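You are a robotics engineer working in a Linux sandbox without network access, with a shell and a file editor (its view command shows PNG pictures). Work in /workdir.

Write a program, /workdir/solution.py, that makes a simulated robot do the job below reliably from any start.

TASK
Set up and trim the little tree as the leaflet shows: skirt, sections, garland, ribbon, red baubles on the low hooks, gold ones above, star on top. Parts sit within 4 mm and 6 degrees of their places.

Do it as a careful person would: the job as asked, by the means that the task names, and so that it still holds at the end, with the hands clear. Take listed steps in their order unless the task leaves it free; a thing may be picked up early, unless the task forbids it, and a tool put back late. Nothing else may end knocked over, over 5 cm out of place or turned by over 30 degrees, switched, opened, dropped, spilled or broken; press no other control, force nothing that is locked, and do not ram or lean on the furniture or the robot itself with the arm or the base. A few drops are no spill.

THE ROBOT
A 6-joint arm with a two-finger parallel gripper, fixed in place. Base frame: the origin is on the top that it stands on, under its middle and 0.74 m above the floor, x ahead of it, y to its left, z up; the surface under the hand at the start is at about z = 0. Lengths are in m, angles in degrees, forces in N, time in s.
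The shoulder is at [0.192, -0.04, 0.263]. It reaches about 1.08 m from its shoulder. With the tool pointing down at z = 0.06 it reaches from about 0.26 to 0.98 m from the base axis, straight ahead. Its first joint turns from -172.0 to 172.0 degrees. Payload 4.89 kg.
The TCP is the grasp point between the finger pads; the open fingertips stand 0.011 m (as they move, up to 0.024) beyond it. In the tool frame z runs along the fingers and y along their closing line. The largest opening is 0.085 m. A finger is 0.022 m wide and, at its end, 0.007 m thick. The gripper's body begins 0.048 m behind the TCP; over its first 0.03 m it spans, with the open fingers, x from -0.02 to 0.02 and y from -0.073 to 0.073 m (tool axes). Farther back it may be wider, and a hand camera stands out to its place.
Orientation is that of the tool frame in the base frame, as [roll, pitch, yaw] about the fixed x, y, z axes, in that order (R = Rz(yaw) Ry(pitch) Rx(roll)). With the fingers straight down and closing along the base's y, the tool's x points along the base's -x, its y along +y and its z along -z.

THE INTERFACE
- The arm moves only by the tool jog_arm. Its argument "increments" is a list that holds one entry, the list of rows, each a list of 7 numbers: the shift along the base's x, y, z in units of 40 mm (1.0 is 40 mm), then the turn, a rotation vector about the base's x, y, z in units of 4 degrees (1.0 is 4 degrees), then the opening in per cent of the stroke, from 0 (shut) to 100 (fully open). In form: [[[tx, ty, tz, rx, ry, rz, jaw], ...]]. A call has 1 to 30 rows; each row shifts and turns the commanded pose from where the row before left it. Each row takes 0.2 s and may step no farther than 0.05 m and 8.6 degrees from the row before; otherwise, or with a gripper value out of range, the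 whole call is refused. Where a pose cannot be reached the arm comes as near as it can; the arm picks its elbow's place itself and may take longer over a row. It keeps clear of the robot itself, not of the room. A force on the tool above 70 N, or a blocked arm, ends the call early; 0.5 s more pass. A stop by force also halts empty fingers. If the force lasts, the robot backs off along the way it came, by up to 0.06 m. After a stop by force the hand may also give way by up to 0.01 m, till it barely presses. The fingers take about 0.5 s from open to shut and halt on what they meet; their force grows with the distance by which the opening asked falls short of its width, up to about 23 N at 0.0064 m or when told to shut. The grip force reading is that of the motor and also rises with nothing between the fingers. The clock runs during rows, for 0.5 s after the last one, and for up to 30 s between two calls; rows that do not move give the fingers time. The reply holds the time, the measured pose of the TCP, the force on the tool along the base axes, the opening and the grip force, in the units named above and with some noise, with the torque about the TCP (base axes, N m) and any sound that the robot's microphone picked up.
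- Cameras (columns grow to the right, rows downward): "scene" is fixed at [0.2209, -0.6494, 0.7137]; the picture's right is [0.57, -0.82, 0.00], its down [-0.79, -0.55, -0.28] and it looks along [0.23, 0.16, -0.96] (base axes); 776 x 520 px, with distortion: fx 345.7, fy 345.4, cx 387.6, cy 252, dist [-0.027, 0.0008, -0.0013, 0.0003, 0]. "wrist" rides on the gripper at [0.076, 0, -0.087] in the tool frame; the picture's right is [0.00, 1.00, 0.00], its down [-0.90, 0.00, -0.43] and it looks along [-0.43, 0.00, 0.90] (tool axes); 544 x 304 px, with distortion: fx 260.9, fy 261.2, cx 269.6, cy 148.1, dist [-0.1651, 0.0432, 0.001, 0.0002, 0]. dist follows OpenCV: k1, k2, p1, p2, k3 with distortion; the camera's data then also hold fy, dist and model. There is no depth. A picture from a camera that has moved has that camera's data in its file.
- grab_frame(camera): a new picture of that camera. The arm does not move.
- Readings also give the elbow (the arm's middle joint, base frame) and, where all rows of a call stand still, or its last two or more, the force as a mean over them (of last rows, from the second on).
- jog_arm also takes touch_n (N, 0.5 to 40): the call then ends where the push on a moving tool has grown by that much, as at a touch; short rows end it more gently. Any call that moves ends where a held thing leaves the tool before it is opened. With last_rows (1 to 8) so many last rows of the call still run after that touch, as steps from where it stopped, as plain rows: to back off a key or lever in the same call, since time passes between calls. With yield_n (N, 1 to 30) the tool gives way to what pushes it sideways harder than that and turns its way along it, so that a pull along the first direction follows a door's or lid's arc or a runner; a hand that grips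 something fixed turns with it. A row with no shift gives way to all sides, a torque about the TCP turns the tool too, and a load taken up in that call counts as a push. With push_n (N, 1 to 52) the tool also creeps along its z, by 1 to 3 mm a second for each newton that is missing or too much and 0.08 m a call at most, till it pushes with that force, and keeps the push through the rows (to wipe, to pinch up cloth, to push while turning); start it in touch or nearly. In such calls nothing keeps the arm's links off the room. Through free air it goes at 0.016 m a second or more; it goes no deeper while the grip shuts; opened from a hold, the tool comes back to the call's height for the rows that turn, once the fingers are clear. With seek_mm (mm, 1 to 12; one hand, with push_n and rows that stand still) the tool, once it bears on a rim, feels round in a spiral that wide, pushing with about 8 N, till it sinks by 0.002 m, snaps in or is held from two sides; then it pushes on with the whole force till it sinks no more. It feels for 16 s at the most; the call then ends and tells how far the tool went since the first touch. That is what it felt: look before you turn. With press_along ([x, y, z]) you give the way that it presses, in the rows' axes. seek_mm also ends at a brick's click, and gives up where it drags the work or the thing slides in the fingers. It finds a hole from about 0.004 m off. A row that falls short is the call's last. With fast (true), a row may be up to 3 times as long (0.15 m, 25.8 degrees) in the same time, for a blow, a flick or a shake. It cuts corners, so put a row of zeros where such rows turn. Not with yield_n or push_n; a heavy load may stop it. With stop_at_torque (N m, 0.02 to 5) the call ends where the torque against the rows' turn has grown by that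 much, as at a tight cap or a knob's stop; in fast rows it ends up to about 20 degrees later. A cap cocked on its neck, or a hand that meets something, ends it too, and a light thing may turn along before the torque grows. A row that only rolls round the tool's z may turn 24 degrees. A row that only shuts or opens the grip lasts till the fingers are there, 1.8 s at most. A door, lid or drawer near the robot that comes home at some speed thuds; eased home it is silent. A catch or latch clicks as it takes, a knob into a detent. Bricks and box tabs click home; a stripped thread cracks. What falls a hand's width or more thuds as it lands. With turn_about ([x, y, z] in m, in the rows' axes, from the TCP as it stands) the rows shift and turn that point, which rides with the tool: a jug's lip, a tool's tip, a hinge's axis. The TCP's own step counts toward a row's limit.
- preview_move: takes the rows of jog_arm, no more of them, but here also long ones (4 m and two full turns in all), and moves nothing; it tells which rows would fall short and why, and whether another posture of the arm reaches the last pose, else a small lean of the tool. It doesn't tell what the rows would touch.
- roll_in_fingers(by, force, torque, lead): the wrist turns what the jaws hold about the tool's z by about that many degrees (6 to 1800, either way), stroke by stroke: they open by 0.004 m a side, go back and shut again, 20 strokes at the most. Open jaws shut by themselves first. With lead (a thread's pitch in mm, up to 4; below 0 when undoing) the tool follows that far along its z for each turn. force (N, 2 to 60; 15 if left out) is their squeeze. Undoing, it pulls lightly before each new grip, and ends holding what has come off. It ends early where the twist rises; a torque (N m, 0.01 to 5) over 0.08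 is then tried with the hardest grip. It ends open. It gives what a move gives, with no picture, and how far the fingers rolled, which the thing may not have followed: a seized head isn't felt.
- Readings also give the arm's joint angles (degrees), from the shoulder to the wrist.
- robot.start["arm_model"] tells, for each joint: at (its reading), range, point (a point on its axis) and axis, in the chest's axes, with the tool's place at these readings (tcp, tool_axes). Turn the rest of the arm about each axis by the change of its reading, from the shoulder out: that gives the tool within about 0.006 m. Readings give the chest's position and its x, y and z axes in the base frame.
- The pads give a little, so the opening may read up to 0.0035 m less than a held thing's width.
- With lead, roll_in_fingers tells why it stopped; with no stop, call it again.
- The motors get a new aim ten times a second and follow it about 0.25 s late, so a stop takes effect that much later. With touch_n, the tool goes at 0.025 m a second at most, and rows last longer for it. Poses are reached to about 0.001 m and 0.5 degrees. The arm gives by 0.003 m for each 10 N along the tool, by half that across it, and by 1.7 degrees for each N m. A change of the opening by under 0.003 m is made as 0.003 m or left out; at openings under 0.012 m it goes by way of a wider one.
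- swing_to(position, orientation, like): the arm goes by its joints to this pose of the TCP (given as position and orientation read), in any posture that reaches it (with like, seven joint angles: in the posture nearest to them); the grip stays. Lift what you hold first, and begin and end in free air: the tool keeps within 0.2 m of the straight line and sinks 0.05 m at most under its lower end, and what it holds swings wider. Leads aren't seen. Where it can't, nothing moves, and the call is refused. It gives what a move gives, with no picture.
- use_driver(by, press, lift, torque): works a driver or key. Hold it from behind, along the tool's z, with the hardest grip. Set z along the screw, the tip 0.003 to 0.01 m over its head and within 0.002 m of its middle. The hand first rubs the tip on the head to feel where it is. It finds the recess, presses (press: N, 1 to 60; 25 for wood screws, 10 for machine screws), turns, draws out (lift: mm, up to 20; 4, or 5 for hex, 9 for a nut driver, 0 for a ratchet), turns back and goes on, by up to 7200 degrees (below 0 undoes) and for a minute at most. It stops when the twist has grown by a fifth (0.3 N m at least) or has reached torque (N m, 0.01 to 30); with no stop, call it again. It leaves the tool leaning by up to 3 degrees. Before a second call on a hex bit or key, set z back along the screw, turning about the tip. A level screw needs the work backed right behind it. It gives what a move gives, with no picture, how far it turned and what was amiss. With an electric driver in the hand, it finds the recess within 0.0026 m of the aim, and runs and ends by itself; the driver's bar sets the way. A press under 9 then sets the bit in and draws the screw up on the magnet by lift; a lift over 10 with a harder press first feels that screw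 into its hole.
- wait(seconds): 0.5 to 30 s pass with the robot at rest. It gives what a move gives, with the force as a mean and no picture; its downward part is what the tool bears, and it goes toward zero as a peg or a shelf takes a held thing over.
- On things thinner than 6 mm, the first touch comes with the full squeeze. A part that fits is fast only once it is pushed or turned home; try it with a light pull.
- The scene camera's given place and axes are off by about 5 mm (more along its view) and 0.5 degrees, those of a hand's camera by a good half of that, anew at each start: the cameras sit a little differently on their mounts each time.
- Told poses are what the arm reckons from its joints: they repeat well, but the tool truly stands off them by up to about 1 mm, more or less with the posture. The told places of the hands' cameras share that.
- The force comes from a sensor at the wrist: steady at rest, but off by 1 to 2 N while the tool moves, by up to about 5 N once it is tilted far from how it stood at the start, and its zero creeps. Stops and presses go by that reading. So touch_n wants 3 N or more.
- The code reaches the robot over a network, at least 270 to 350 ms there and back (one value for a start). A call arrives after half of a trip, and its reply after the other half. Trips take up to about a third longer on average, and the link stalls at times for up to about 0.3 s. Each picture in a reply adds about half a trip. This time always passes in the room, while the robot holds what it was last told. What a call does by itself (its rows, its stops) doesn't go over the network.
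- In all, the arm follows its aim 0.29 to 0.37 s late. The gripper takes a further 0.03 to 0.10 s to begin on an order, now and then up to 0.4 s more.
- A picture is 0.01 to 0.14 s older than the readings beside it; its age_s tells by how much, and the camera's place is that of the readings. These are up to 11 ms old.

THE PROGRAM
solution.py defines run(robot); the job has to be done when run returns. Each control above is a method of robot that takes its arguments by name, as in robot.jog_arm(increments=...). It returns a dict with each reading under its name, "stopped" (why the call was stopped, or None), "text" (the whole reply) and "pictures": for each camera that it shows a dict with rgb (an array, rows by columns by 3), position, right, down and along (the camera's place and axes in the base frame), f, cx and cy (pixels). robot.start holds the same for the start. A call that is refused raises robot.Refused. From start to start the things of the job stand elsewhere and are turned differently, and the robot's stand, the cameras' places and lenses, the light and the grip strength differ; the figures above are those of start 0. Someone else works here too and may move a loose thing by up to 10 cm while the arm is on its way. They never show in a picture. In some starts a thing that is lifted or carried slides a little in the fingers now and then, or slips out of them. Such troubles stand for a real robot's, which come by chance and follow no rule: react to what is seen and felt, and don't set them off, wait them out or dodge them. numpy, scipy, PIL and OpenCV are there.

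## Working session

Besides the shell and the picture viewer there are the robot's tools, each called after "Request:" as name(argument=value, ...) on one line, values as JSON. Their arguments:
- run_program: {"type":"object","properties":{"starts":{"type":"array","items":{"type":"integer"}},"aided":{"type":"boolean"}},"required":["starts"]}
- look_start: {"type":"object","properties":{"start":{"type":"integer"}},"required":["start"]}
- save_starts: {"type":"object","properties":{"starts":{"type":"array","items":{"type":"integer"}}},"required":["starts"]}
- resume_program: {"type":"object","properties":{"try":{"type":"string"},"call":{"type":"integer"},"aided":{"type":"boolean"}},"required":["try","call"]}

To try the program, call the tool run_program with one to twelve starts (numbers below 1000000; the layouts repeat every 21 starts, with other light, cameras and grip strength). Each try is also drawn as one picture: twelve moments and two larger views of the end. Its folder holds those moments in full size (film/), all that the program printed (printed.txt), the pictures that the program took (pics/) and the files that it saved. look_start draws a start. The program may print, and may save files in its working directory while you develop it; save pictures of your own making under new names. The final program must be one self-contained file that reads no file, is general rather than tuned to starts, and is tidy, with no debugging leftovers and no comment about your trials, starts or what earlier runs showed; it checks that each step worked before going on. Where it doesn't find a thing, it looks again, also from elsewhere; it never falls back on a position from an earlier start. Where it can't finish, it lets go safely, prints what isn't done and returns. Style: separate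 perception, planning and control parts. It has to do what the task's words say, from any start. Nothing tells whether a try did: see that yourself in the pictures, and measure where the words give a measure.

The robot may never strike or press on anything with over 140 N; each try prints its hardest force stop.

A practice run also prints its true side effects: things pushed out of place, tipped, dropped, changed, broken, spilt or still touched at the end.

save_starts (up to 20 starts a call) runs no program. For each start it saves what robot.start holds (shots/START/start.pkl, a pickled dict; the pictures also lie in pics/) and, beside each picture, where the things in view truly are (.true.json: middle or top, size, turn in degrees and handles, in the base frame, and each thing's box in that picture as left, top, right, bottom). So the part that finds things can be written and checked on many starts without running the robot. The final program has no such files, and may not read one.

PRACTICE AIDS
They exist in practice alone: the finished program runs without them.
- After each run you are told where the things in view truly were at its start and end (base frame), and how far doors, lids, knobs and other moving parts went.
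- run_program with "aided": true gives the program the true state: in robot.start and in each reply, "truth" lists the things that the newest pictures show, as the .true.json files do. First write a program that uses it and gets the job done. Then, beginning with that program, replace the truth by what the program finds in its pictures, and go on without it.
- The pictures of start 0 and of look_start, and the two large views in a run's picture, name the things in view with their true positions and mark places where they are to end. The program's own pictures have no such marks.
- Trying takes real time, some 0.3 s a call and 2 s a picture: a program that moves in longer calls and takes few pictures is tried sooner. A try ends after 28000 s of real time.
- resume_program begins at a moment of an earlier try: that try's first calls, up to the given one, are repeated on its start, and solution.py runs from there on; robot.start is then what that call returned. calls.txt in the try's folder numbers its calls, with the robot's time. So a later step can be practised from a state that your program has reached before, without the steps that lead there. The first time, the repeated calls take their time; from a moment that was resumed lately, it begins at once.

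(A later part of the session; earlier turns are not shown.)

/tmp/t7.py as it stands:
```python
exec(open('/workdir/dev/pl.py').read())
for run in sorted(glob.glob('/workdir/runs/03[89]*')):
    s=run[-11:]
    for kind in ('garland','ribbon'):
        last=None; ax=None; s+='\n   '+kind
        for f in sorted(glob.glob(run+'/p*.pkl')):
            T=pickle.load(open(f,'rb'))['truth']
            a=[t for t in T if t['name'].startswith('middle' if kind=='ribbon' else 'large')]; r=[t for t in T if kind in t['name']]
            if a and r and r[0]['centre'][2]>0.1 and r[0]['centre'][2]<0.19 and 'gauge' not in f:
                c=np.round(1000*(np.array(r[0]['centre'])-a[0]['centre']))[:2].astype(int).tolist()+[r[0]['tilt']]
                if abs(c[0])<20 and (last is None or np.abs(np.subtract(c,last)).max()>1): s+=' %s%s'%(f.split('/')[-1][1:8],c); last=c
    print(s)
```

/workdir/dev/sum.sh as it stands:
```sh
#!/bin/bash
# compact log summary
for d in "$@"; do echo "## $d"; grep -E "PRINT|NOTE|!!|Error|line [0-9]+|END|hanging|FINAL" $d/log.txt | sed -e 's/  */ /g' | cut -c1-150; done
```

Request:
run_program(starts=[84,85,86,87,88,89,90,91,92,93], aided=true)

```text
start 84: the program ran to its end; ended at 1115 s after 513 calls; force stops 0; side effects: none; picture: runs/040_start84/film.png
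truly, at the start (base frame, m): little tree stand middle [0.369, -0.496, 0.047], turned 82.0 degrees; mini red bauble middle [0.247, -0.433, 0.034], turned 110.0 degrees; mini red bauble middle [0.232, -0.39, 0.034], turned 110.0 degrees; large tree section middle [0.298, -0.888, 0.047], turned 93.0 degrees; mini red bauble middle [0.216, -0.346, 0.034], turned 110.0 degrees; mini red bauble middle [0.2, -0.303, 0.034], turned 110.0 degrees; small tree section middle [0.47, -0.042, 0.05], turned 102.0 degrees; mini gold bauble middle [0.204, -0.449, 0.034], turned 110.0 degrees; mini gold bauble middle [0.188, -0.405, 0.034], turned 110.0 degrees; wired bead garland middle [0.204, -0.636, 0.005], turned 84.0 degrees; mini gold bauble middle [0.173, -0.362, 0.034], turned 110.0 degrees; mini gold bauble middle [0.157, -0.319, 0.034], turned 110.0 degrees; middle tree section middle [0.419, -0.277, 0.044], turned 91.0 degrees; wired ribbon hoop middle [0.302, -0.06, 0.009], turned 53.0 degrees; star topper middle [0.161, -0.264, 0.049], turned 110.0 degrees; little tree skirt middle [0.388, -0.665, 0.022], turned 84.0 degrees
truly, at the end (base frame, m): mini red bauble middle [0.276, -0.419, 0.051], turned 50.0 degrees; large tree section middle [0.369, -0.496, 0.117], turned 50.0 degrees; mini red bauble middle [0.462, -0.573, 0.051], turned 50.0 degrees; mini red bauble middle [0.292, -0.589, 0.051], turned -39.0 degrees; small tree section middle [0.369, -0.496, 0.262], turned 103.0 degrees; mini gold bauble middle [0.296, -0.435, 0.125], turned 50.0 degrees; wired bead garland middle [0.369, -0.496, 0.11], turned 74.0 degrees; mini gold bauble middle [0.308, -0.57, 0.125], turned -40.0 degrees; mini gold bauble middle [0.443, -0.557, 0.125], turned -130.0 degrees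; middle tree section middle [0.369, -0.496, 0.188], turned 50.0 degrees; wired ribbon hoop middle [0.371, -0.495, 0.184], turned -20.0 degrees; star topper middle [0.369, -0.496, 0.333], turned 51.0 degrees; little tree skirt middle [0.371, -0.497, 0.023], turned 87.0 degrees
Trouble: there is no room to set the gold bauble 3 in.
The tree is set up and trimmed.

start 85: the program ran to its end; ended at 1042 s after 478 calls; force stops 0; side effects: none; picture: runs/040_start85/film.png
truly, at the start (base frame, m): little tree stand middle [0.313, -0.498, 0.047], turned 68.0 degrees; mini red bauble middle [0.255, -0.326, 0.034], turned 88.0 degrees; mini red bauble middle [0.257, -0.281, 0.034], turned 88.0 degrees; large tree section middle [0.304, -0.911, 0.047], turned 99.0 degrees; mini red bauble middle [0.259, -0.235, 0.034], turned 88.0 degrees; mini red bauble middle [0.26, -0.189, 0.034], turned 88.0 degrees; small tree section middle [0.456, -0.054, 0.05], turned 88.0 degrees; mini gold bauble middle [0.209, -0.325, 0.034], turned 88.0 degrees; mini gold bauble middle [0.211, -0.279, 0.034], turned 88.0 degrees; wired bead garland middle [0.231, -0.659, 0.005], turned 91.0 degrees; mini gold bauble middle [0.213, -0.233, 0.034], turned 88.0 degrees; mini gold bauble middle [0.214, -0.187, 0.034], turned 88.0 degrees; middle tree section middle [0.43, -0.266, 0.044], turned 90.0 degrees; wired ribbon hoop middle [0.293, -0.023, 0.009], turned 82.0 degrees; star topper middle [0.239, -0.138, 0.049], turned 88.0 degrees; little tree skirt middle [0.408, -0.669, 0.022], turned 91.0 degrees
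truly, at the end (base frame, m): mini red bauble middle [0.2, -0.456, 0.051], turned 70.0 degrees; mini red bauble middle [0.272, -0.611, 0.051], turned -21.0 degrees; large tree section middle [0.313, -0.497, 0.117], turned 70.0 degrees; mini red bauble middle [0.355, -0.385, 0.051], turned 160.0 degrees; mini red bauble middle [0.426, -0.539, 0.051], turned 70.0 degrees; small tree section middle [0.313, -0.498, 0.262], turned 93.0 degrees; mini gold bauble middle [0.224, -0.465, 0.125], turned -110.0 degrees; mini gold bauble middle [0.347, -0.409, 0.125], turned 159.0 degrees; wired bead garland middle [0.314, -0.496, 0.11], turned -62.0 degrees; mini gold bauble middle [0.28, -0.587, 0.125], turned -20.0 degrees; mini gold bauble middle [0.403, -0.531, 0.125], turned 70.0 degrees; middle tree section middle [0.313, -0.498, 0.188], turned 70.0 degrees; wired ribbon hoop middle [0.314, -0.496, 0.184], turned 93.0 degrees; star topper middle [0.313, -0.498, 0.333], turned -110.0 degrees; little tree skirt middle [0.314, -0.498, 0.023], turned 85.0 degrees
The tree is set up and trimmed.

start 86: the program ran to its end; ended at 1011 s after 493 calls; force stops 0; side effects: none; picture: runs/040_start86/film.png
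truly, at the start (base frame, m): little tree stand middle [0.313, -0.49, 0.047], turned 90.0 degrees; mini red bauble middle [0.213, -0.383, 0.034], turned 89.0 degrees; mini red bauble middle [0.214, -0.337, 0.034], turned 89.0 degrees; large tree section middle [0.304, -0.887, 0.047], turned 93.0 degrees; mini red bauble middle [0.215, -0.291, 0.034], turned 89.0 degrees; mini red bauble middle [0.216, -0.245, 0.034], turned 89.0 degrees; small tree section middle [0.474, -0.066, 0.05], turned 96.0 degrees; mini gold bauble middle [0.167, -0.382, 0.034], turned 89.0 degrees; mini gold bauble middle [0.168, -0.336, 0.034], turned 89.0 degrees; wired bead garland middle [0.205, -0.665, 0.005], turned 90.0 degrees; mini gold bauble middle [0.169, -0.29, 0.034], turned 89.0 degrees; mini gold bauble middle [0.17, -0.244, 0.034], turned 89.0 degrees; middle tree section middle [0.388, -0.287, 0.044], turned 82.0 degrees; wired ribbon hoop middle [0.225, -0.013, 0.009], turned 56.0 degrees; star topper middle [0.194, -0.195, 0.049], turned 89.0 degrees; little tree skirt middle [0.432, -0.662, 0.022], turned 97.0 degrees
truly, at the end (base frame, m): mini red bauble middle [0.252, -0.385, 0.051], turned 31.0 degrees; mini red bauble middle [0.417, -0.429, 0.051], turned 120.0 degrees; large tree section middle [0.313, -0.489, 0.117], turned 120.0 degrees; mini red bauble middle [0.208, -0.55, 0.051], turned -60.0 degrees; mini red bauble middle [0.373, -0.594, 0.051], turned 30.0 degrees; small tree section middle [0.313, -0.49, 0.262], turned 98.0 degrees; mini gold bauble middle [0.395, -0.442, 0.125], turned -61.0 degrees; mini gold bauble middle [0.229, -0.537, 0.125], turned -61.0 degrees; wired bead garland middle [0.313, -0.49, 0.109], turned 179.0 degrees; mini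 gold bauble middle [0.359, -0.573, 0.125], turned 29.0 degrees; mini gold bauble middle [0.265, -0.406, 0.125], turned -151.0 degrees; middle tree section middle [0.312, -0.489, 0.188], turned 119.0 degrees; wired ribbon hoop middle [0.313, -0.489, 0.184], turned 60.0 degrees; star topper middle [0.312, -0.489, 0.333], turned 30.0 degrees; little tree skirt middle [0.312, -0.49, 0.023], turned 98.0 degrees
The tree is set up and trimmed.

start 87: the program ran to its end; ended at 959 s after 468 calls; force stops 0; side effects: none; picture: runs/040_start87/film.png
truly, at the start (base frame, m): little tree stand middle [0.28, -0.55, 0.047], turned 74.0 degrees; mini red bauble middle [0.247, -0.332, 0.034], turned 105.0 degrees; large tree section middle [0.307, -0.966, 0.047], turned 100.0 degrees; mini red bauble middle [0.235, -0.288, 0.034], turned 105.0 degrees; mini red bauble middle [0.224, -0.243, 0.034], turned 105.0 degrees; small tree section middle [0.465, -0.082, 0.05], turned 108.0 degrees; mini gold bauble middle [0.203, -0.344, 0.034], turned 105.0 degrees; wired bead garland middle [0.21, -0.717, 0.005], turned 92.0 degrees; mini gold bauble middle [0.191, -0.299, 0.034], turned 105.0 degrees; mini gold bauble middle [0.179, -0.255, 0.034], turned 105.0 degrees; middle tree section middle [0.433, -0.319, 0.044], turned 91.0 degrees; wired ribbon hoop middle [0.296, -0.082, 0.009], turned 82.0 degrees; star topper middle [0.189, -0.201, 0.049], turned 105.0 degrees; little tree skirt middle [0.435, -0.725, 0.022], turned 90.0 degrees; bauble holder middle [0.213, -0.293, 0.014], turned 105.0 degrees
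truly, at the end (base frame, m): mini red bauble middle [0.16, -0.549, 0.051], turned -88.0 degrees; mini red bauble middle [0.401, -0.551, 0.051], turned 88.0 degrees; large tree section middle [0.28, -0.55, 0.117], turned 90.0 degrees; mini red bauble middle [0.281, -0.429, 0.051], turned 178.0 degrees; small tree section middle [0.28, -0.551, 0.262], turned 98.0 degrees; mini gold bauble middle [0.184, -0.551, 0.125], turned 90.0 degrees; mini gold bauble middle [0.28, -0.455, 0.125], turned -180.0 degrees; wired bead garland middle [0.279, -0.551, 0.109], turned 105.0 degrees; mini gold bauble middle [0.376, -0.55, 0.125], turned 88.0 degrees; middle tree section middle [0.28, -0.55, 0.188], turned 90.0 degrees; wired ribbon hoop middle [0.28, -0.55, 0.184], turned -81.0 degrees; star topper middle [0.28, -0.551, 0.333], turned -90.0 degrees; little tree skirt middle [0.28, -0.551, 0.023], turned 86.0 degrees; bauble holder middle [0.213, -0.297, 0.014], turned 106.0 degrees
The tree is set up and trimmed.

start 88: the program ran to its end; ended at 985 s after 470 calls; force stops 0; side effects: none; picture: runs/040_start88/film.png
truly, at the start (base frame, m): little tree stand middle [0.373, -0.485, 0.047], turned 88.0 degrees; mini red bauble middle [0.187, -0.36, 0.034], turned 68.0 degrees; mini red bauble middle [0.205, -0.317, 0.034], turned 68.0 degrees; large tree section middle [0.324, -0.922, 0.047], turned 113.0 degrees; mini red bauble middle [0.222, -0.275, 0.034], turned 68.0 degrees; mini red bauble middle [0.24, -0.232, 0.034], turned 68.0 degrees; small tree section middle [0.456, -0.065, 0.05], turned 93.0 degrees; mini gold bauble middle [0.145, -0.343, 0.034], turned 68.0 degrees; mini gold bauble middle [0.162, -0.3, 0.034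], turned 68.0 degrees; wired bead garland middle [0.217, -0.651, 0.005], turned 93.0 degrees; mini gold bauble middle [0.18, -0.257, 0.034], turned 68.0 degrees; mini gold bauble middle [0.197, -0.215, 0.034], turned 68.0 degrees; middle tree section middle [0.432, -0.27, 0.044], turned 92.0 degrees; wired ribbon hoop middle [0.303, -0.048, 0.009], turned 94.0 degrees; star topper middle [0.237, -0.177, 0.049], turned 68.0 degrees; little tree skirt middle [0.422, -0.641, 0.022], turned 90.0 degrees
truly, at the end (base frame, m): mini red bauble middle [0.487, -0.525, 0.051], turned 69.0 degrees; large tree section middle [0.373, -0.485, 0.117], turned 70.0 degrees; mini red bauble middle [0.414, -0.372, 0.051], turned 160.0 degrees; mini red bauble middle [0.259, -0.445, 0.051], turned -110.0 degrees; small tree section middle [0.373, -0.485, 0.262], turned 96.0 degrees; mini gold bauble middle [0.403, -0.394, 0.125], turned 161.0 degrees; mini gold bauble middle [0.283, -0.455, 0.125], turned -108.0 degrees; wired bead garland middle [0.374, -0.485, 0.11], turned 133.0 degrees; mini gold bauble middle [0.464, -0.515, 0.125], turned 72.0 degrees; middle tree section middle [0.373, -0.485, 0.188], turned 72.0 degrees; wired ribbon hoop middle [0.374, -0.487, 0.184], turned 166.0 degrees; star topper middle [0.373, -0.485, 0.333], turned 71.0 degrees; little tree skirt middle [0.374, -0.486, 0.023], turned 83.0 degrees
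The tree is set up and trimmed.

start 89: the program ran to its end; ended at 1064 s after 489 calls; force stops 0; side effects: none; picture: runs/040_start89/film.png
truly, at the start (base frame, m): little tree stand middle [0.333, -0.499, 0.047], turned 120.0 degrees; mini red bauble middle [0.265, -0.37, 0.034], turned 98.0 degrees; mini red bauble middle [0.259, -0.324, 0.034], turned 98.0 degrees; large tree section middle [0.305, -0.907, 0.047], turned 74.0 degrees; mini red bauble middle [0.252, -0.279, 0.034], turned 98.0 degrees; mini red bauble middle [0.246, -0.233, 0.034], turned 98.0 degrees; small tree section middle [0.448, -0.071, 0.05], turned 92.0 degrees; mini gold bauble middle [0.219, -0.376, 0.034], turned 98.0 degrees; mini gold bauble middle [0.213, -0.33, 0.034], turned 98.0 degrees; wired bead garland middle [0.21, -0.665, 0.005], turned 90.0 degrees; mini gold bauble middle [0.207, -0.285, 0.034], turned 98.0 degrees; mini gold bauble middle [0.201, -0.239, 0.034], turned 98.0 degrees; middle tree section middle [0.432, -0.281, 0.044], turned 87.0 degrees; wired ribbon hoop middle [0.22, -0.042, 0.009], turned 98.0 degrees; star topper middle [0.217, -0.187, 0.049], turned 98.0 degrees; little tree skirt middle [0.435, -0.675, 0.022], turned 90.0 degrees
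truly, at the end (base frame, m): mini red bauble middle [0.212, -0.497, 0.051], turned 87.0 degrees; mini red bauble middle [0.454, -0.502, 0.051], turned 88.0 degrees; large tree section middle [0.333, -0.499, 0.117], turned 89.0 degrees; mini red bauble middle [0.335, -0.379, 0.051], turned 179.0 degrees; mini red bauble middle [0.331, -0.62, 0.051], turned -2.0 degrees; small tree section middle [0.334, -0.499, 0.262], turned 85.0 degrees; mini gold bauble middle [0.333, -0.404, 0.125], turned 0.0 degrees; mini gold bauble middle [0.429, -0.499, 0.125], turned 90.0 degrees; wired bead garland middle [0.333, -0.5, 0.109], turned -76.0 degrees; mini gold bauble middle [0.238, -0.5, 0.125], turned -90.0 degrees; mini gold bauble middle [0.333, -0.595, 0.125], turned 0.0 degrees; middle tree section middle [0.334, -0.499, 0.188], turned 90.0 degrees; wired ribbon hoop middle [0.334, -0.5, 0.184], turned -98.0 degrees; star topper middle [0.333, -0.499, 0.333], turned -1.0 degrees; little tree skirt middle [0.333, -0.499, 0.023], turned 91.0 degrees
The tree is set up and trimmed.

start 90: the program ran to its end; ended at 1061 s after 494 calls; force stops 0; side effects: none; picture: runs/040_start90/film.png
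truly, at the start (base frame, m): little tree stand middle [0.376, -0.493, 0.047], turned 108.0 degrees; mini red bauble middle [0.193, -0.439, 0.034], turned 83.0 degrees; mini red bauble middle [0.199, -0.393, 0.034], turned 83.0 degrees; large tree section middle [0.278, -0.919, 0.047], turned 76.0 degrees; mini red bauble middle [0.205, -0.347, 0.034], turned 83.0 degrees; mini red bauble middle [0.211, -0.302, 0.034], turned 83.0 degrees; small tree section middle [0.461, -0.059, 0.05], turned 81.0 degrees; mini gold bauble middle [0.148, -0.433, 0.034], turned 83.0 degrees; mini gold bauble middle [0.154, -0.387, 0.034], turned 83.0 degrees; wired bead garland middle [0.207, -0.656, 0.005], turned 91.0 degrees; mini gold bauble middle [0.159, -0.342, 0.034], turned 83.0 degrees; mini gold bauble middle [0.165, -0.296, 0.034], turned 83.0 degrees; middle tree section middle [0.412, -0.275, 0.044], turned 95.0 degrees; wired ribbon hoop middle [0.239, -0.039, 0.009], turned 93.0 degrees; star topper middle [0.194, -0.249, 0.049], turned 83.0 degrees; little tree skirt middle [0.417, -0.667, 0.022], turned 86.0 degrees
truly, at the end (base frame, m): mini red bauble middle [0.376, -0.614, 0.051], turned 180.0 degrees; mini red bauble middle [0.255, -0.493, 0.051], turned -90.0 degrees; large tree section middle [0.376, -0.494, 0.117], turned 90.0 degrees; mini red bauble middle [0.496, -0.494, 0.051], turned 90.0 degrees; mini red bauble middle [0.376, -0.373, 0.051], turned 180.0 degrees; small tree section middle [0.376, -0.494, 0.262], turned 84.0 degrees; mini gold bauble middle [0.376, -0.59, 0.125], turned 1.0 degrees; mini gold bauble middle [0.281, -0.494, 0.125], turned -90.0 degrees; wired bead garland middle [0.374, -0.494, 0.11], turned -58.0 degrees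; mini gold bauble middle [0.376, -0.398, 0.125], turned -180.0 degrees; mini gold bauble middle [0.472, -0.494, 0.125], turned 90.0 degrees; middle tree section middle [0.376, -0.494, 0.188], turned 90.0 degrees; wired ribbon hoop middle [0.376, -0.494, 0.184], turned 127.0 degrees; star topper middle [0.376, -0.493, 0.333], turned -1.0 degrees; little tree skirt middle [0.376, -0.493, 0.023], turned 88.0 degrees
The tree is set up and trimmed.

start 91: the program ran to its end; ended at 1370 s after 608 calls; force stops 0; side effects: none; picture: runs/040_start91/film.png
truly, at the start (base frame, m): little tree stand middle [0.361, -0.493, 0.047], turned 69.0 degrees; large tree section middle [0.326, -0.925, 0.047], turned 82.0 degrees; mini red bauble middle [0.181, -0.251, 0.034], turned 74.0 degrees; small tree section middle [0.464, -0.044, 0.05], turned 97.0 degrees; wired bead garland middle [0.233, -0.674, 0.005], turned 79.0 degrees; mini gold bauble middle [0.124, -0.282, 0.034], turned 74.0 degrees; mini gold bauble middle [0.137, -0.238, 0.034], turned 74.0 degrees; middle tree section middle [0.43, -0.285, 0.044], turned 87.0 degrees; wired ribbon hoop middle [0.303, -0.013, 0.009], turned 86.0 degrees; star topper middle [0.173, -0.196, 0.049], turned 74.0 degrees; little tree skirt middle [0.444, -0.668, 0.022], turned 85.0 degrees
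truly, at the end (base frame, m): mini red bauble middle [0.241, -0.491, 0.051], turned -89.0 degrees; mini red bauble middle [0.482, -0.494, 0.051], turned 88.0 degrees; large tree section middle [0.361, -0.493, 0.117], turned 89.0 degrees; mini red bauble middle [0.363, -0.373, 0.051], turned 179.0 degrees; small tree section middle [0.362, -0.493, 0.262], turned 98.0 degrees; mini gold bauble middle [0.457, -0.493, 0.125], turned 90.0 degrees; wired bead garland middle [0.36, -0.493, 0.11], turned -56.0 degrees; mini gold bauble middle [0.266, -0.493, 0.125], turned -90.0 degrees; mini gold bauble middle [0.362, -0.397, 0.125], turned -180.0 degrees; middle tree section middle [0.362, -0.493, 0.188], turned 90.0 degrees; wired ribbon hoop middle [0.359, -0.493, 0.184], turned -157.0 degrees; star topper middle [0.362, -0.493, 0.333], turned -90.0 degrees; little tree skirt middle [0.362, -0.492, 0.023], turned 78.0 degrees
Trouble: the hand was held up on its way.
Trouble: the gold bauble 3 is not in its place.
The tree is set up and trimmed.

start 92: the program ran to its end; ended at 994 s after 477 calls; force stops 0; side effects: none; picture: runs/040_start92/film.png
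truly, at the start (base frame, m): large tree section middle [0.355, -0.887, 0.047], turned 95.0 degrees; small tree section middle [0.465, -0.054, 0.05], turned 93.0 degrees; wired bead garland middle [0.21, -0.665, 0.005], turned 90.0 degrees; middle tree section middle [0.381, -0.27, 0.044], turned 88.0 degrees; wired ribbon hoop middle [0.28, -0.069, 0.009], turned 73.0 degrees; star topper middle [0.193, -0.205, 0.049], turned 66.0 degrees; little tree skirt middle [0.435, -0.675, 0.022], turned 90.0 degrees
truly, at the end (base frame, m): mini red bauble middle [0.184, -0.526, 0.051], turned -79.0 degrees; mini red bauble middle [0.421, -0.484, 0.051], turned 100.0 degrees; large tree section middle [0.303, -0.505, 0.117], turned 100.0 degrees; mini red bauble middle [0.282, -0.386, 0.051], turned -171.0 degrees; small tree section middle [0.302, -0.504, 0.262], turned 93.0 degrees; mini gold bauble middle [0.208, -0.52, 0.125], turned -83.0 degrees; mini gold bauble middle [0.397, -0.49, 0.125], turned 99.0 degrees; wired bead garland middle [0.303, -0.504, 0.109], turned 160.0 degrees; mini gold bauble middle [0.288, -0.41, 0.125], turned -171.0 degrees; middle tree section middle [0.303, -0.505, 0.188], turned 99.0 degrees; wired ribbon hoop middle [0.303, -0.507, 0.184], turned -58.0 degrees; star topper middle [0.302, -0.504, 0.333], turned 9.0 degrees; little tree skirt middle [0.303, -0.506, 0.023], turned 93.0 degrees
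The tree is set up and trimmed.

start 93: the program ran to its end; ended at 1093 s after 524 calls; force stops 0; side effects: none; picture: runs/040_start93/film.png
truly, at the start (base frame, m): little tree stand middle [0.292, -0.491, 0.047], turned 113.0 degrees; mini red bauble middle [0.21, -0.36, 0.034], turned 96.0 degrees; mini red bauble middle [0.206, -0.314, 0.034], turned 96.0 degrees; large tree section middle [0.297, -0.923, 0.047], turned 109.0 degrees; mini red bauble middle [0.201, -0.268, 0.034], turned 96.0 degrees; mini red bauble middle [0.196, -0.223, 0.034], turned 96.0 degrees; small tree section middle [0.449, -0.056, 0.05], turned 96.0 degrees; mini gold bauble middle [0.165, -0.365, 0.034], turned 96.0 degrees; mini gold bauble middle [0.16, -0.319, 0.034], turned 96.0 degrees; wired bead garland middle [0.222, -0.662, 0.005], turned 91.0 degrees; mini gold bauble middle [0.155, -0.273, 0.034], turned 96.0 degrees; mini gold bauble middle [0.15, -0.228, 0.034], turned 96.0 degrees; middle tree section middle [0.405, -0.272, 0.044], turned 86.0 degrees; wired ribbon hoop middle [0.187, -0.064, 0.009], turned 93.0 degrees; star topper middle [0.167, -0.175, 0.049], turned 96.0 degrees; little tree skirt middle [0.431, -0.671, 0.022], turned 89.0 degrees
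truly, at the end (base frame, m): mini red bauble middle [0.353, -0.401, 0.051], turned -179.0 degrees; mini red bauble middle [0.475, -0.52, 0.051], turned 91.0 degrees; large tree section middle [0.354, -0.522, 0.117], turned 90.0 degrees; mini red bauble middle [0.234, -0.523, 0.051], turned -90.0 degrees; small tree section middle [0.354, -0.521, 0.262], turned 98.0 degrees; mini gold bauble middle [0.259, -0.522, 0.125], turned -90.0 degrees; mini gold bauble middle [0.354, -0.426, 0.125], turned -180.0 degrees; wired bead garland middle [0.353, -0.522, 0.11], turned -12.0 degrees; mini gold bauble middle [0.45, -0.521, 0.125], turned 90.0 degrees; middle tree section middle [0.355, -0.521, 0.188], turned 90.0 degrees; wired ribbon hoop middle [0.354, -0.522, 0.184], turned 49.0 degrees; star topper middle [0.355, -0.521, 0.333], turned -89.0 degrees; little tree skirt middle [0.354, -0.523, 0.023], turned 93.0 degrees
The tree is set up and trimmed.
```

```bash
cd /workdir && dev/sum.sh runs/040* | uniq -c | cut -c6-; sed -i 's/03\[89\]\*/040*/' /tmp/t7.py; python3 /tmp/t7.py
```

```text
 1 ## runs/040_start84
 1 NOTE push ribbon 3.0
 1 NOTE lean 3.4 err 2 3 -1 y0 tilt 0/1
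 1 NOTE lean -3.6 err 1 1 -1 y0 tilt 0/1
 1 PRINT Trouble: there is no room to set the gold bauble 3 in.
 1 NOTE lean -3.8 err 1 2 -1 y0 tilt 0/1
 1 PRINT The tree is set up and trimmed.
 1 FINAL bauble tilts [1, 1, 1, 1, 1, 1, 1, 2, 1]
 1 END t 1114.4 cpu 118
 1 ## runs/040_start85
 1 NOTE push ribbon 2.1
 1 PRINT The tree is set up and trimmed.
 1 FINAL bauble tilts [1, 1, 1, 1, 1, 1, 0, 0]
 1 END t 1041.3 cpu 104
 1 ## runs/040_start86
 1 NOTE push ribbon 2.2
 1 NOTE lean -4.6 err 0 -0 -1 y-0 tilt 0/2
 1 NOTE lean -3.3 err 2 -0 -1 y0 tilt 0/0
 1 PRINT The tree is set up and trimmed.
 1 FINAL bauble tilts [0, 1, 0, 1, 1, 1, 0, 0]
 1 END t 1010.2 cpu 110
 1 ## runs/040_start87
 1 NOTE lean 3.9 err -1 -1 -1 y2 tilt 0/3
 1 NOTE lean 3.2 err -1 -2 -1 y2 tilt 0/3
 1 PRINT The tree is set up and trimmed.
 1 FINAL bauble tilts [0, 1, 1, 0, 1, 4, 1, 1]
 1 END t 958.1 cpu 103
 1 ## runs/040_start88
 1 NOTE push ribbon 3.0
 1 PRINT The tree is set up and trimmed.
 1 FINAL bauble tilts [1, 1, 1, 1, 1, 1, 1, 0]
 1 END t 984.0 cpu 96
 1 ## runs/040_start89
 1 NOTE push garland 2.8
 1 NOTE push garland 2.1
 1 NOTE lean 3.2 err 1 -3 -1 y0 tilt 0/2
 1 PRINT The tree is set up and trimmed.
 1 FINAL bauble tilts [1, 0, 1, 0, 0, 1, 1, 2]
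 1 END t 1063.6 cpu 100
 1 ## runs/040_start90
 1 NOTE lean -5.1 err -0 -1 -1 y-0 tilt 0/2
 1 NOTE lean -3.9 err -1 -0 -1 y-0 tilt 0/2
 1 NOTE lean 3.8 err -1 -2 -1 y-0 tilt 0/1
 1 NOTE lean -5.6 err -1 -1 -2 y2 tilt 0/2
 1 NOTE lean -4.2 err -1 -1 -2 y-0 tilt 0/1
 1 NOTE lean -4.2 err -2 -1 -1 y-0 tilt 0/1
 1 NOTE lean 3.1 err -1 -2 -1 y-0 tilt 0/1
 1 NOTE lean -4.0 err -1 -2 -1 y-0 tilt 0/0
 1 PRINT The tree is set up and trimmed.
 1 FINAL bauble tilts [1, 0, 1, 1, 1, 1, 1, 1]
 1 END t 1060.3 cpu 114
 1 ## runs/040_start91
 1 PRINT Trouble: the hand was held up on its way.
 1  fix gold !!NO 0.16/65 [ 0.2636 -0.493 0.0944] yaw -90.4 tilt 1.3 err 23 75 109 y-17 tilt 1/95 
 1  fix gold !!NO 0.09/65 [ 0.2646 -0.4954 0.0955] yaw -90.2 tilt 1.1 err 25 72 110 y-17 tilt 1/95 
 1  fix gold !!NO 0.13/65 [ 0.2635 -0.4949 0.0946] yaw -90.4 tilt 0.7 err 23 73 110 y-17 tilt 1/95 
 1  fix gold !!NO 0.11/65 [ 0.2653 -0.4954 0.096 ] yaw -90.1 tilt 1.8 err -97 94 -1 y90 tilt 2/0 
 1  fix gold !!NO 0.11/65 [ 0.2641 -0.4938 0.0952] yaw -90.1 tilt 0.2 err 24 74 110 y-17 tilt 0/95 
 1 PRINT Trouble: the gold bauble 3 is not in its place.
 1 NOTE shift gold bauble 3
 1 NOTE lean -3.2 err -0 -1 -2 y-2 tilt 0/0
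 1 PRINT The tree is set up and trimmed.
 1 FINAL bauble tilts [0, 1, 1, 1, 1, 1, 2, 0]
 1 END t 1369.1 cpu 151
 1 ## runs/040_start92
 1 NOTE push ribbon 3.5
 1 NOTE push ribbon 2.7
 1 PRINT The tree is set up and trimmed.
 1 FINAL bauble tilts [2, 1, 1, 0, 1, 0, 0, 0]
 1 END t 993.3 cpu 103
 1 ## runs/040_start93
 1 NOTE lean -4.8 err -3 -1 -2 y0 tilt 0/2
 1 NOTE lean -4.9 err -3 -1 -2 y-1 tilt 0/2
 1 NOTE lean -4.2 err -2 -2 -2 y-1 tilt 0/1
 1 PRINT The tree is set up and trimmed.
 1 FINAL bauble tilts [1, 1, 1, 0, 1, 1, 1, 1]
 1 END t 1092.5 cpu 102
040_start84
   garland 024_gar[0, 0, 0]
   ribbon 035_rib[3, 1, 1]
040_start85
   garland 024_gar[2, 1, 1]
   ribbon 035_rib[0, 3, 2]
040_start86
   garland 024_gar[0, 0, 0]
   ribbon 035_rib[1, 2, 1] 078_gol[1, 0, 0]
040_start87
   garland 024_gar[-1, -1, 1]
   ribbon 035_rib[0, 0, 0]
040_start88
   garland 024_gar[1, 0, 1]
   ribbon 035_rib[1, -3, 2]
040_start89
   garland 024_gar[1, -2, 1]
   ribbon 039_rib[0, 0, 0]
040_start90
   garland 024_gar[-2, -1, 1]
   ribbon 035_rib[0, 0, 0]
040_start91
   garland 032_gar[-1, 0, 1]
   ribbon 043_rib[-3, 0, 2]
040_start92
   garland 024_gar[0, 1, 0]
   ribbon 035_rib[1, -3, 2] 051_red[0, -1, 1]
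040_start93
   garland 030_gar[-2, 0, 1]
   ribbon 041_rib[-1, -1, 0]
```

```bash
cd /workdir && grep -n -B22 -A22 "held up" runs/040_start91/log.txt | cut -c1-220; grep -n -B22 -A12 "no room to set" runs/040_start84/log.txt | cut -c1-200; cat dev/pl.py
```

```text
36-     jog {'touch_n': 5} t 96.8 [0.4453, -0.6638, 0.0541] left [0.6 0.4 0.1] F [0.2, 0.5, -0.5] gap 0.0573 None
37-     shut to 0.0333
38-  # p012_skirt_take_gauge t 100.9 hand [ 0.446 -0.664  0.074] [75. 15.  0.]
39-     fix skirt OK 0.61/95 [ 0.4436 -0.6703  0.0184] yaw -0.3 tilt 0.1 err -0 -1 -1 y-0 tilt 0/0 change [-0.3  0.1 -1.2] [ 0.3 -0.  -0.1]
40-  # p013_skirt_bring_gauge t 105.5 hand [ 0.363 -0.488  0.162] [67. 15. -0.]
41-     fix skirt OK 0.60/94 [ 0.3606 -0.4935  0.1065] yaw -7.6 tilt 0.3 err -0 -2 -1 y-0 tilt 0/0 change [ 0.1 -0.4 -0.2] [ 0.1 -0.1  0.2]
42-     jog {'touch_n': 12} t 124.4 [0.3642, -0.4879, 0.0555] left [ -0.7   0.3 -10.9] F [-0.4, 1.2, 1.1] gap 0.0333 stopped in row 25: the force on the tool changed by as much as was ask
43-  # p014_skirt_stack_check_place t 132.2 hand [ 0.339 -0.532  0.187] [ 60. -20.  -0.]
44-     fix skirt OK 0.71/119 [ 0.3617 -0.4927 -0.0001] yaw -8.1 tilt 0.0 err -0 -1 -1 y0 tilt 0/0 
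45-== large t 132.2 cpu 31
46-  # p015_large_locate_sight t 137.7 hand [ 0.286 -0.902  0.214] [-30. -20.   0.]
47-     fix large OK 0.79/48 [ 0.3259 -0.9251  0.    ] yaw 82.2 tilt 0.0 err -0 -0 -0 y0 tilt 0/0 
48-   grip large section [45. 15. -0.] world [127.  15.  -0.]
49-  # p016_large_take_close_on t 164.2 hand [ 0.316 -0.911  0.128] [128.  15.   0.]
50-     fix large OK 0.80/30 [ 0.3257 -0.9256  0.    ] yaw 82.1 tilt 0.0 err -0 -1 -0 y0 tilt 0/0 
51-     jog {'touch_n': 5} t 167.3 [0.3186, -0.9169, 0.1034] left [0.2 0.4 0.1] F [0.1, 0.3, 0.3] gap 0.0432 None
52-     jog {'touch_n': 5} t 171.3 [0.3216, -0.9214, 0.0836] left [0.3 0.8 0.6] F [0.0, 0.6, 0.1] gap 0.0432 None
53-     shut to 0.0189
54-  # p017_large_take_gauge t 175.1 hand [ 0.322 -0.921  0.103] [127.  15.  -0.]
55-     fix large OK 0.81/30 [ 0.325  -0.9256  0.0193] yaw 82.1 tilt 0.1 err 0 -1 -0 y0 tilt 0/0 change [-0.1  0.8  0.1] [0.2 0.3 0.2]
56-  # p018_large_bring_gauge t 181.0 hand [ 0.356 -0.49   0.192] [135.  15.  -0.]
57-     fix large OK 0.44/27 [ 0.3576 -0.4911  0.1072] yaw 90.0 tilt 3.2 err -1 1 9 y-0 tilt 3/0 change [ 2.9  2.  -0.7] [ 1.9 -2.6 -0.2]
58:PRINT Trouble: the hand was held up on its way.
59-     jog {'touch_n': 10} t 190.9 [0.349, -0.4816, 0.2322] left [ 0.5 -0.6  4.1] F [0.0, 0.6, -1.3] gap 0.0189 None
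60-     jog {'touch_n': 5} t 199.8 [0.3219, -0.9199, 0.0936] left [ -0.2   0.2 -93.6] F [0.5, 0.8, 0.1] gap 0.0189 stopped in row 17: the force on the tool changed by as much as was ask
61-  # p019_large_build_check_tree t 210.2 hand [ 0.507 -0.494  0.21 ] [ 0. 25.  0.]
62-  # p020_large_build_check_tree t 217.7 hand [ 0.214 -0.494  0.21 ] [180.  25.  -0.]
63-     fix tree OK 0.68/240 [ 0.362  -0.4927 -0.0001] yaw -8.1 tilt 0.0  
64-== large t 217.7 cpu 47
65-  # p021_large_locate_sight t 223.0 hand [ 0.227 -0.898  0.222] [165.  20.  -0.]
66-  # p022_large_locate_sight t 227.2 hand [ 0.3   -0.826  0.222] [105.  20.   0.]
67-  # p023_large_locate_sight t 231.5 hand [ 0.4   -0.852  0.222] [45. 20. -0.]
68-     fix large OK 0.93/143 [ 0.326  -0.9259 -0.    ] yaw 82.0 tilt 0.0 err -0 -1 -1 y0 tilt 0/0 
69-   grip large section [60. 15.  0.] world [142.  15.   0.]
70-  # p024_large_take_close_on t 257.0 hand [ 0.311 -0.916  0.128] [142.  15.  -0.]
71-     fix large OK 0.83/24 [ 0.3259 -0.9256 -0.    ] yaw 82.0 tilt 0.0 err -0 -1 -1 y0 tilt 0/0 
72-     jog {'touch_n': 5} t 260.0 [0.3173, -0.9181, 0.1039] left [-0.4 -0.4 -0.4] F [0.4, 0.5, 0.4] gap 0.0432 None
73-     jog {'touch_n': 5} t 263.8 [0.3214, -0.9213, 0.0844] left [-0.4 -0.4 -0.2] F [0.2, 0.7, -0.2] gap 0.0432 None
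74-     shut to 0.0189
75-  # p025_large_take_gauge t 267.9 hand [ 0.321 -0.921  0.104] [142.  15.   0.]
76-     fix large OK 0.84/24 [ 0.3256 -0.9252  0.02  ] yaw 82.0 tilt 0.5 err -0 -0 1 y-0 tilt 0/0 change [-0.2  0.  -0.3] [ 0.1  0.1 -0.3]
77-  # p026_large_bring_gauge t 274.0 hand [ 0.355 -0.491  0.192] [150.  15.  -0.]
78-     fix large OK 0.61/24 [ 0.3591 -0.493   0.1056] yaw 88.6 tilt 1.5 err -1 0 3 y1 tilt 2/1 change [ 0.8  2.  -2.1] [ 1.5 -0.7 -1.1]
79-     jog {'touch_n': 12} t 284.6 [0.3551, -0.4904, 0.1598] left [ -0.2  -0.1 -14.9] F [-0.1, 0.8, 0.8] gap 0.0189 stopped in row 23: the force on the tool changed by as much as was ask
80-  # p027_large_stack_check_place t 292.3 hand [ 0.399 -0.516  0.285] [150. -20.  -0.]
247-     hung 0.60 [ 2.2 -0.9 -0.9] lat -4.1 err 1 1 -2 y-1 tilt 4/1
248-     fix gold OK 0.60/65 [ 0.2944 -0.436   0.0954] yaw -130.2 tilt 4.1 err 1 1 -2 y-1 tilt 4/1 
249-     lean 1.0 err 2 1 -1 y-0 tilt 0/1
250-== gold t 747.9 cpu 92
251-  # p080_gold_hang_measure_hooks t 758.5 hand [ 0.449 -0.559  0.269] [-40.   5.   0.]
252-     fix middle OK 0.36/68 [ 0.371  -0.4959  0.1444] yaw -39.4 tilt 0.0 err 2 0 -0 y1 tilt 0/0 
253-  # p081_gold_locate_sight t 765.3 hand [ 0.159 -0.375  0.152] [ 30. -20.  -0.]
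254-     fix tray OK 0.64/171 [ 0.196  -0.3533 -0.    ] yaw 110.0 tilt 0.0  
255-   grip gold bauble 3 [-90.  41.  -0.] world [20. 41. -0.]
256-  # p082_gold_take_close_on t 771.1 hand [ 0.211 -0.348  0.071] [20. 41.  0.]
257-     fix gold OK 0.71/65 [ 0.174  -0.3615  0.0055] yaw 109.9 tilt 0.1 err 2 0 -1 y-0 tilt 0/0 
258-     jog {'touch_n': 5} t 774.0 [0.1952, -0.3539, 0.0527] left [ 0.5  0.2 -0.7] F [-0.5, -0.5, 0.6] gap 0.034 None
259-     jog {'touch_n': 5} t 777.8 [0.1824, -0.3581, 0.0369] left [ 0.9 -0.1 -0. ] F [-0.6, -0.3, 1.1] gap 0.034 None
260-     shut to 0.0281
261-  # p083_gold_take_gauge t 782.0 hand [ 0.198 -0.353  0.064] [20. 41. -0.]
262-     fix gold OK 0.78/52 [ 0.1873 -0.3578  0.033 ] yaw 111.1 tilt 1.9 err -1 0 -1 y1 tilt 2/2 change [-1.   2.  -0.1] [0.6 1.6 0.7]
263-  # p084_gold_bring_gauge t 791.0 hand [ 0.478 -0.584  0.147] [-39.  40.   2.]
264-     fix gold OK 0.39/49 [ 0.4684 -0.5764  0.1152] yaw 50.2 tilt 1.9 err -2 1 -1 y0 tilt 2/1 change [-0.1  0.6 -0.1] [-1.2  1.7 -0.3]
265-  # p085_gold_bring_gauge t 793.9 hand [ 0.478 -0.585  0.147] [-38.  41.   2.]
266-     fix gold OK 0.52/47 [ 0.4681 -0.5764  0.1149] yaw 50.6 tilt 2.0 err -3 3 -1 y1 tilt 2/1 change [ 0.2  0.9 -0.5] [-0.5 -0.  -0.2]
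267-  # p086_gold_bring_gauge t 796.9 hand [ 0.479 -0.588  0.147] [-40.  41.  -0.]
268-     fix gold OK 0.51/47 [ 0.4673 -0.5795  0.1146] yaw 50.3 tilt 3.7 err -4 3 -1 y0 tilt 4/2 change [0.3 1.  0.1] [-0.7 -0.1 -0.3]
269:PRINT Trouble: there is no room to set the gold bauble 3 in.
270-     jog {'touch_n': 10} t 800.2 [0.4665, -0.6108, 0.1613] left [ 0.1 -0.3  0.4] F [-0.5, -0.8, -1.2] gap 0.0281 None
271-     jog {'touch_n': 5} t 814.7 [0.1885, -0.3578, 0.038] left [  0.1   0.5 -38. ] F [-1.1, -0.6, 2.7] gap 0.0275 stopped in row 23: the force on the tool changed by as much as was ask
272-  # p087_gold_build_check_tree t 824.5 hand [ 0.517 -0.495  0.211] [ 0. 25.  0.]
273-  # p088_gold_build_check_tree t 834.5 hand [ 0.224 -0.495  0.211] [180.  25.   0.]
274-     fix tree OK 0.42/240 [ 0.3724 -0.4961  0.    ] yaw 3.0 tilt 0.0  
275-== gold t 834.5 cpu 98
276-  # p089_gold_locate_sight t 838.6 hand [ 0.156 -0.372  0.111] [-150.   20.   -0.]
277-  # p090_gold_locate_sight t 845.9 hand [ 0.179 -0.343  0.111] [75. 20. -0.]
278-  # p091_gold_locate_sight t 853.7 hand [ 0.179 -0.382  0.111] [-75.  20.   0.]
279-     fix ball OK 0.71/120 [ 0.174  -0.3611  0.006 ] yaw 0.0 tilt 0.0 err 14 7 11 tilt 0/77 
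280-     fix loop OK 0.73/75 [ 0.187  -0.3555  0.017 ] yaw -63.3 tilt 77.8 err 2 2 -0 tilt 78/77 
281-  # p092_gold_hang_measure_hooks t 870.9 hand [ 0.306 -0.576  0.267] [-130.    5.   -0.]
exec(open('/workdir/dev/lib.py').read())
import sys,time
sys.path.insert(0,'/workdir/dev')
import sheet as _sh
RUNS=['011_start1','013_start0','013_start4','013_start13','013_start14']
def files(run,pat): return sorted(glob.glob(f'/workdir/runs/{run}/p*{pat}*.pkl'))
def mkview(f,cam):
    d=pickle.load(open(f,'rb'))
    hand=Frame(np.array(d['tcp']),Rotation.from_euler('xyz',d['ori'],degrees=True).as_matrix())
    v=View(d,hand,d['gap'],cam); v.name=f.split('/')[-1][:-4]; v.gap=d['gap']
    v.parts={n:Part(n,k,None if p is None else Frame(p,R),fitted=ft) for n,(k,p,R,ft) in d.get('parts',{}).items()}
    v.held=None if d.get('held') is None else Frame(*d['held'])
    v.truth=d.get('truth') or []
    return v
def draw(v,items,scale=2,mask=False,gamma=0.8):
    im=(255*(v.data['rgb'][:,:,::-1]/255.)**gamma).astype(np.uint8)
    if mask: im[np.isnan(v.cues[0])]=im[np.isnan(v.cues[0])]//2+np.array([100,0,100],np.uint8)
    im=cv2.resize(im,None,fx=scale,fy=scale,interpolation=cv2.INTER_CUBIC)
    for o,f in items:
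        g=v.eye.inverse()@f; _,px,_=v.contour(o,g.p,g.R)
        for u in px:
            if np.all(np.abs(u)<2000): cv2.circle(im,tuple(int(round(c*16)) for c in (u+0.5)*scale-0.5),14,(255,255,0),-1,cv2.LINE_AA,4)
    cv2.putText(im,v.name,(4,14),0,0.5,(255,0,255),1)
    return im
def show(ims,cols=3,out='/workdir/view/a.png'): _sh.sheet(ims,out,cols,1.0)
MOUNTS=pickle.load(open('/workdir/dev/mounts.pkl','rb'))
_cams={}
def camera(run):
    if run not in _cams:
        c=_cams[run]=Camera(nudge(MOUNTS[run][0])); mkview(files(run,'002')[0],c)
    return _cams[run]
def views(run,*pats): return [mkview(f,camera(run)) for p in pats for f in files(run,p)]
def rectify(v,frame,ex,ey,o,xr,yr,res=0.0004,gamma=0.7,grid=0.02,zf=None):
    xs=np.arange(xr[0],xr[1],res); ys=np.arange(yr[1],yr[0],-res)
    X=np.asarray(o)+xs[None,:,None]*np.asarray(ex)+ys[:,None,None]*np.asarray(ey)
    if zf: X[...,2]=zf(np.hypot(X[...,0],X[...,1]))
    uv=v.pixels((v.eye.inverse()@frame)(X)).astype(np.float32)
    im=cv2.remap(v.data['rgb'][:,:,::-1].copy(),uv[...,0],uv[...,1],cv2.INTER_CUBIC)
    im=(255*(im/255.)**gamma).astype(np.uint8); ov=im.copy()
    for x in np.arange(np.ceil(xr[0]/grid)*grid,xr[1],grid):
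        c=int(round((x-xr[0])/res)); cv2.line(ov,(c,0),(c,im.shape[0]),(255,255,0),1)
        for i in (im,ov): cv2.putText(i,f'{x*1000:.0f}',(c+2,12),0,0.35,(255,0,0),1)
    for y in np.arange(np.ceil(yr[0]/grid)*grid,yr[1],grid):
        r=int(round((yr[1]-y)/res)); cv2.line(ov,(0,r),(im.shape[1],r),(255,255,0),1)
        for i in (im,ov): cv2.putText(i,f'{y*1000:.0f}',(2,r-2),0,0.35,(0,0,255),1)
    return cv2.addWeighted(im,0.75,ov,0.25,0)
def load(f):
    d=pickle.load(open(f,'rb')); v=mkview(f,Camera(Frame(*d['mount']),d['white'])); v.carried=d['carried']; v.tray=d['tray'] and Frame(*d['tray']); v.run=f.split('/')[-2]; return v
def loads(runs,pat): return [load(f) for f in sorted(glob.glob(f'/workdir/runs/{runs}/p*{pat}.pkl'))]
ZC={'large':0.0465,'middle':0.0435,'small':0.0495,'garland':0.005,'red':0.028,'gold':0.028,'skirt':0.022,'ribbon':0.009,'star':0.039,'stand':0.047}
def true_of(v,kind,near=None):
    T=[t for t in v.truth if kind in t['name'].split()]
    if near is not None: T.sort(key=lambda t:np.linalg.norm(t['centre']-near))
    if not T: return None,None
    return upright(np.array(T[0]['centre'])-ZC[kind]*UP,T[0]['yaw']),T[0]
def state(run,n):
    d=pickle.load(open(glob.glob(f'/workdir/runs/{run}/p{n:03d}*')[0],'rb'))
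    P={n:Part(n,k,Frame(p,R),fitted=f) for n,(k,p,R,f) in d['parts'].items()}
    hand=Frame(np.array(d['tcp']),Rotation.from_euler('xyz',d['ori'],degrees=True).as_matrix())
    return P,Frame(*d['tray']),hand,d['held'] and Frame(*d['held']),d
def slacks(poses):
    p,R=stacked(poses); a,l=solve_arm(p,R); near,far=arm_spheres(*l); h=placed_spheres(hand_spheres(STROKE),p,R)
    o=dict(joint=0.003*np.minimum(a-JOINT_LOW,JOINT_HIGH-a).min(1),mast=mast_room(p,*l),hf=sphere_clearance(h,far)-0.01,hc=sphere_clearance(h,COLUMN)-0.012,nc=sphere_clearance(near,COLUMN)-0.024,hp=box_clearance(*PLATE,h)-0.002,ap=box_clearance(*PLATE,np.concatenate([near,far[:,:4]],1))-0.025)
    return {k:np.round(1000*v).astype(int).tolist() for k,v in o.items() if v.min()<0.02},np.round(a[[0,3,-1]]).astype(int).tolist()
```

```bash
cd /workdir && grep -n -B34 -A22 "gold bauble 3 is not" runs/040_start91/log.txt | cut -c1-220
```

```text
262-     fix gold OK 0.59/65 [ 0.4575 -0.493   0.0956] yaw 89.5 tilt 0.6 err 0 -0 -1 y-1 tilt 1/2 
263-     lean -0.3 err -0 -1 -1 y-0 tilt 0/2
264-== gold t 883.2 cpu 108
265-  # p086_gold_hang_measure_hooks t 893.4 hand [ 0.258 -0.493  0.27 ] [180.   5.  -0.]
266-     fix middle OK 0.30/69 [ 0.3606 -0.4938  0.1444] yaw 89.9 tilt 0.0 err -1 -1 -0 y-0 tilt 0/0 
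267-  # p087_gold_locate_sight t 897.8 hand [ 0.19  -0.291  0.152] [180. -20.  -0.]
268-     fix tray OK 0.67/170 [ 0.1454 -0.2925 -0.    ] yaw 73.8 tilt 0.0  
269-   grip gold bauble 3 [-90.  41.  -0.] world [-16.  41.  -0.]
270-  # p088_gold_take_close_on t 909.7 hand [ 0.162 -0.297  0.072] [-16.  41.   0.]
271-     fix gold OK 0.75/65 [ 0.1225 -0.2862  0.0053] yaw 73.7 tilt 0.6 err -1 -1 -1 y1 tilt 1/1 
272-     jog {'touch_n': 5} t 912.7 [0.1441, -0.2923, 0.0518] left [ 0.7  0.1 -0. ] F [-0.5, -0.9, -0.9] gap 0.0339 None
273-     jog {'touch_n': 5} t 916.5 [0.1319, -0.2878, 0.0364] left [ 0.2 -0.9  0.3] F [-0.5, -1.2, -1.1] gap 0.0339 None
274-     shut to 0.0282
275-  # p089_gold_take_gauge t 920.7 hand [ 0.147 -0.292  0.064] [-17.  41.  -1.]
276-     fix gold OK 0.72/53 [ 0.1357 -0.2907  0.0332] yaw 74.8 tilt 2.8 err -3 -0 -1 y1 tilt 3/3 change [-1.3  1.7  0.3] [0.1 2.2 1.1]
277-  # p090_gold_bring_gauge t 935.1 hand [ 0.223 -0.492  0.146] [-179.   41.    3.]
278-     fix gold OK 0.28/34 [ 0.2347 -0.4923  0.1143] yaw -89.9 tilt 0.4 err 30 -1 -12 y2 tilt 0/176 change [-0.2 -0.1 -0.1] [-0.   0.2  0.2]
279-  # p091_gold_hang_check_bauble t 947.7 hand [ 0.208 -0.494  0.252] [180.  30.  -0.]
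280-     hung 0.16 [-0.4 -2.2 -1.7] lat 1.0 err 23 75 109 y-17 tilt 1/95
281-     fix gold !!NO 0.16/65 [ 0.2636 -0.493   0.0944] yaw -90.4 tilt 1.3 err 23 75 109 y-17 tilt 1/95 
282-  # p092_gold_check_bauble_measure_hooks t 951.2 hand [ 0.258 -0.494  0.27 ] [180.   5.   0.]
283-     fix middle OK 0.27/85 [ 0.3604 -0.4936  0.1444] yaw 90.0 tilt 0.0 err -2 -1 -0 y-0 tilt 0/0 
284-  # p093_gold_hang_check_bauble t 955.0 hand [ 0.207 -0.493  0.252] [-180.   30.    0.]
285-     hung 0.09 [ 2.1 -0.8 -0.6] lat 1.1 err 25 72 110 y-17 tilt 1/95
286-     fix gold !!NO 0.09/65 [ 0.2646 -0.4954  0.0955] yaw -90.2 tilt 1.1 err 25 72 110 y-17 tilt 1/95 
287-  # p094_gold_check_bauble_check_place t 958.0 hand [ 0.208 -0.494  0.251] [179.  30.  -0.]
288-     hung 0.13 [ 1.2 -2.  -1.5] lat -0.3 err 23 73 110 y-17 tilt 1/95
289-     fix gold !!NO 0.13/65 [ 0.2635 -0.4949  0.0946] yaw -90.4 tilt 0.7 err 23 73 110 y-17 tilt 1/95 
290-  # p095_gold_check_bauble_check_place t 961.6 hand [ 0.234 -0.508  0.207] [-155.   25.    0.]
291-     hung 0.11 [ 1.4 -0.1 -0.1] lat -1.8 err -97 94 -1 y90 tilt 2/0
292-     fix gold !!NO 0.11/65 [ 0.2653 -0.4954  0.096 ] yaw -90.1 tilt 1.8 err -97 94 -1 y90 tilt 2/0 
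293-  # p096_gold_check_bauble_check_place t 965.7 hand [ 0.234 -0.479  0.206] [155.  25.   0.]
294-     hung 0.11 [ 0.2 -1.4 -0.9] lat 0.0 err 24 74 110 y-17 tilt 0/95
295-     fix gold !!NO 0.11/65 [ 0.2641 -0.4938  0.0952] yaw -90.1 tilt 0.2 err 24 74 110 y-17 tilt 0/95 
296:PRINT Trouble: the gold bauble 3 is not in its place.
297-     jog {'touch_n': 10} t 969.5 [0.2345, -0.4786, 0.2455] left [-0.2 -0.1  0.7] F [0.5, 0.1, -0.4] gap 0.0368 None
298-  # p097_gold_build_check_tree t 978.9 hand [ 0.507 -0.493  0.21 ] [ 0. 25. -0.]
299-  # p098_gold_build_check_tree t 989.1 hand [ 0.215 -0.494  0.21 ] [180.  25.   0.]
300-     fix tree OK 0.38/240 [ 0.3619 -0.4928 -0.0001] yaw -8.1 tilt 0.0  
301-== gold t 989.1 cpu 113
302-  # p099_gold_locate_sight t 996.6 hand [ 0.223 -0.568  0.144] [ 61. -60.  -0.]
303-  # p100_gold_locate_sight t 1003.5 hand [ 0.24  -0.451  0.189] [119.  40.  -0.]
304-  # p101_gold_locate_sight t 1008.0 hand [ 0.214 -0.494  0.239] [-180.   20.    0.]
305-     fix ball OK 0.78/120 [ 0.2505 -0.5604  0.    ] yaw 0.0 tilt 0.0 err 10 8 15 tilt 0/95 
306-  # p102_gold_locate_sight t 1012.1 hand [ 0.216 -0.57   0.101] [-165.   30.   -0.]
307-  # p103_gold_locate_sight t 1022.0 hand [ 0.251 -0.639  0.063] [ 90. -50.   0.]
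308-  # p104_gold_locate_sight t 1032.5 hand [ 0.226 -0.603  0.092] [-120.   40.   -0.]
309-     fix ball OK 0.72/120 [ 0.2506 -0.5604 -0.0001] yaw 0.0 tilt 0.0 err 11 8 15 tilt 0/95 
310-     fix loop OK 0.49/75 [ 0.2624 -0.5518  0.015 ] yaw 109.7 tilt 94.4 err -0 -0 -0 tilt 94/95 
311-  # p105_gold_hang_measure_hooks t 1041.9 hand [ 0.36  -0.312  0.232] [-90. -45.  -0.]
312-     fix middle OK 0.50/61 [ 0.3609 -0.4927  0.1442] yaw 89.9 tilt 0.0 err -1 0 -0 y-0 tilt 0/0 
313-  # p106_gold_locate_sight t 1056.0 hand [ 0.103 -0.282  0.152] [-15. -20.   0.]
314-     fix tray OK 0.64/171 [ 0.1453 -0.2923 -0.    ] yaw 73.8 tilt 0.0  
315-   grip gold bauble 4 [-135.   49.   -0.] world [-61.  49.   0.]
316-  # p107_gold_take_close_on t 1064.2 hand [ 0.158 -0.282  0.065] [-61.  49.   1.]
317-     fix gold OK 0.74/65 [ 0.1347 -0.2417  0.0053] yaw 74.5 tilt 0.5 err -1 -1 -1 y0 tilt 1/2 
318-     jog {'touch_n': 5} t 1067.2 [0.148, -0.2655, 0.048] left [0.5 0.3 0.3] F [-0.9, -1.9, 0.1] gap 0.0336 None
```

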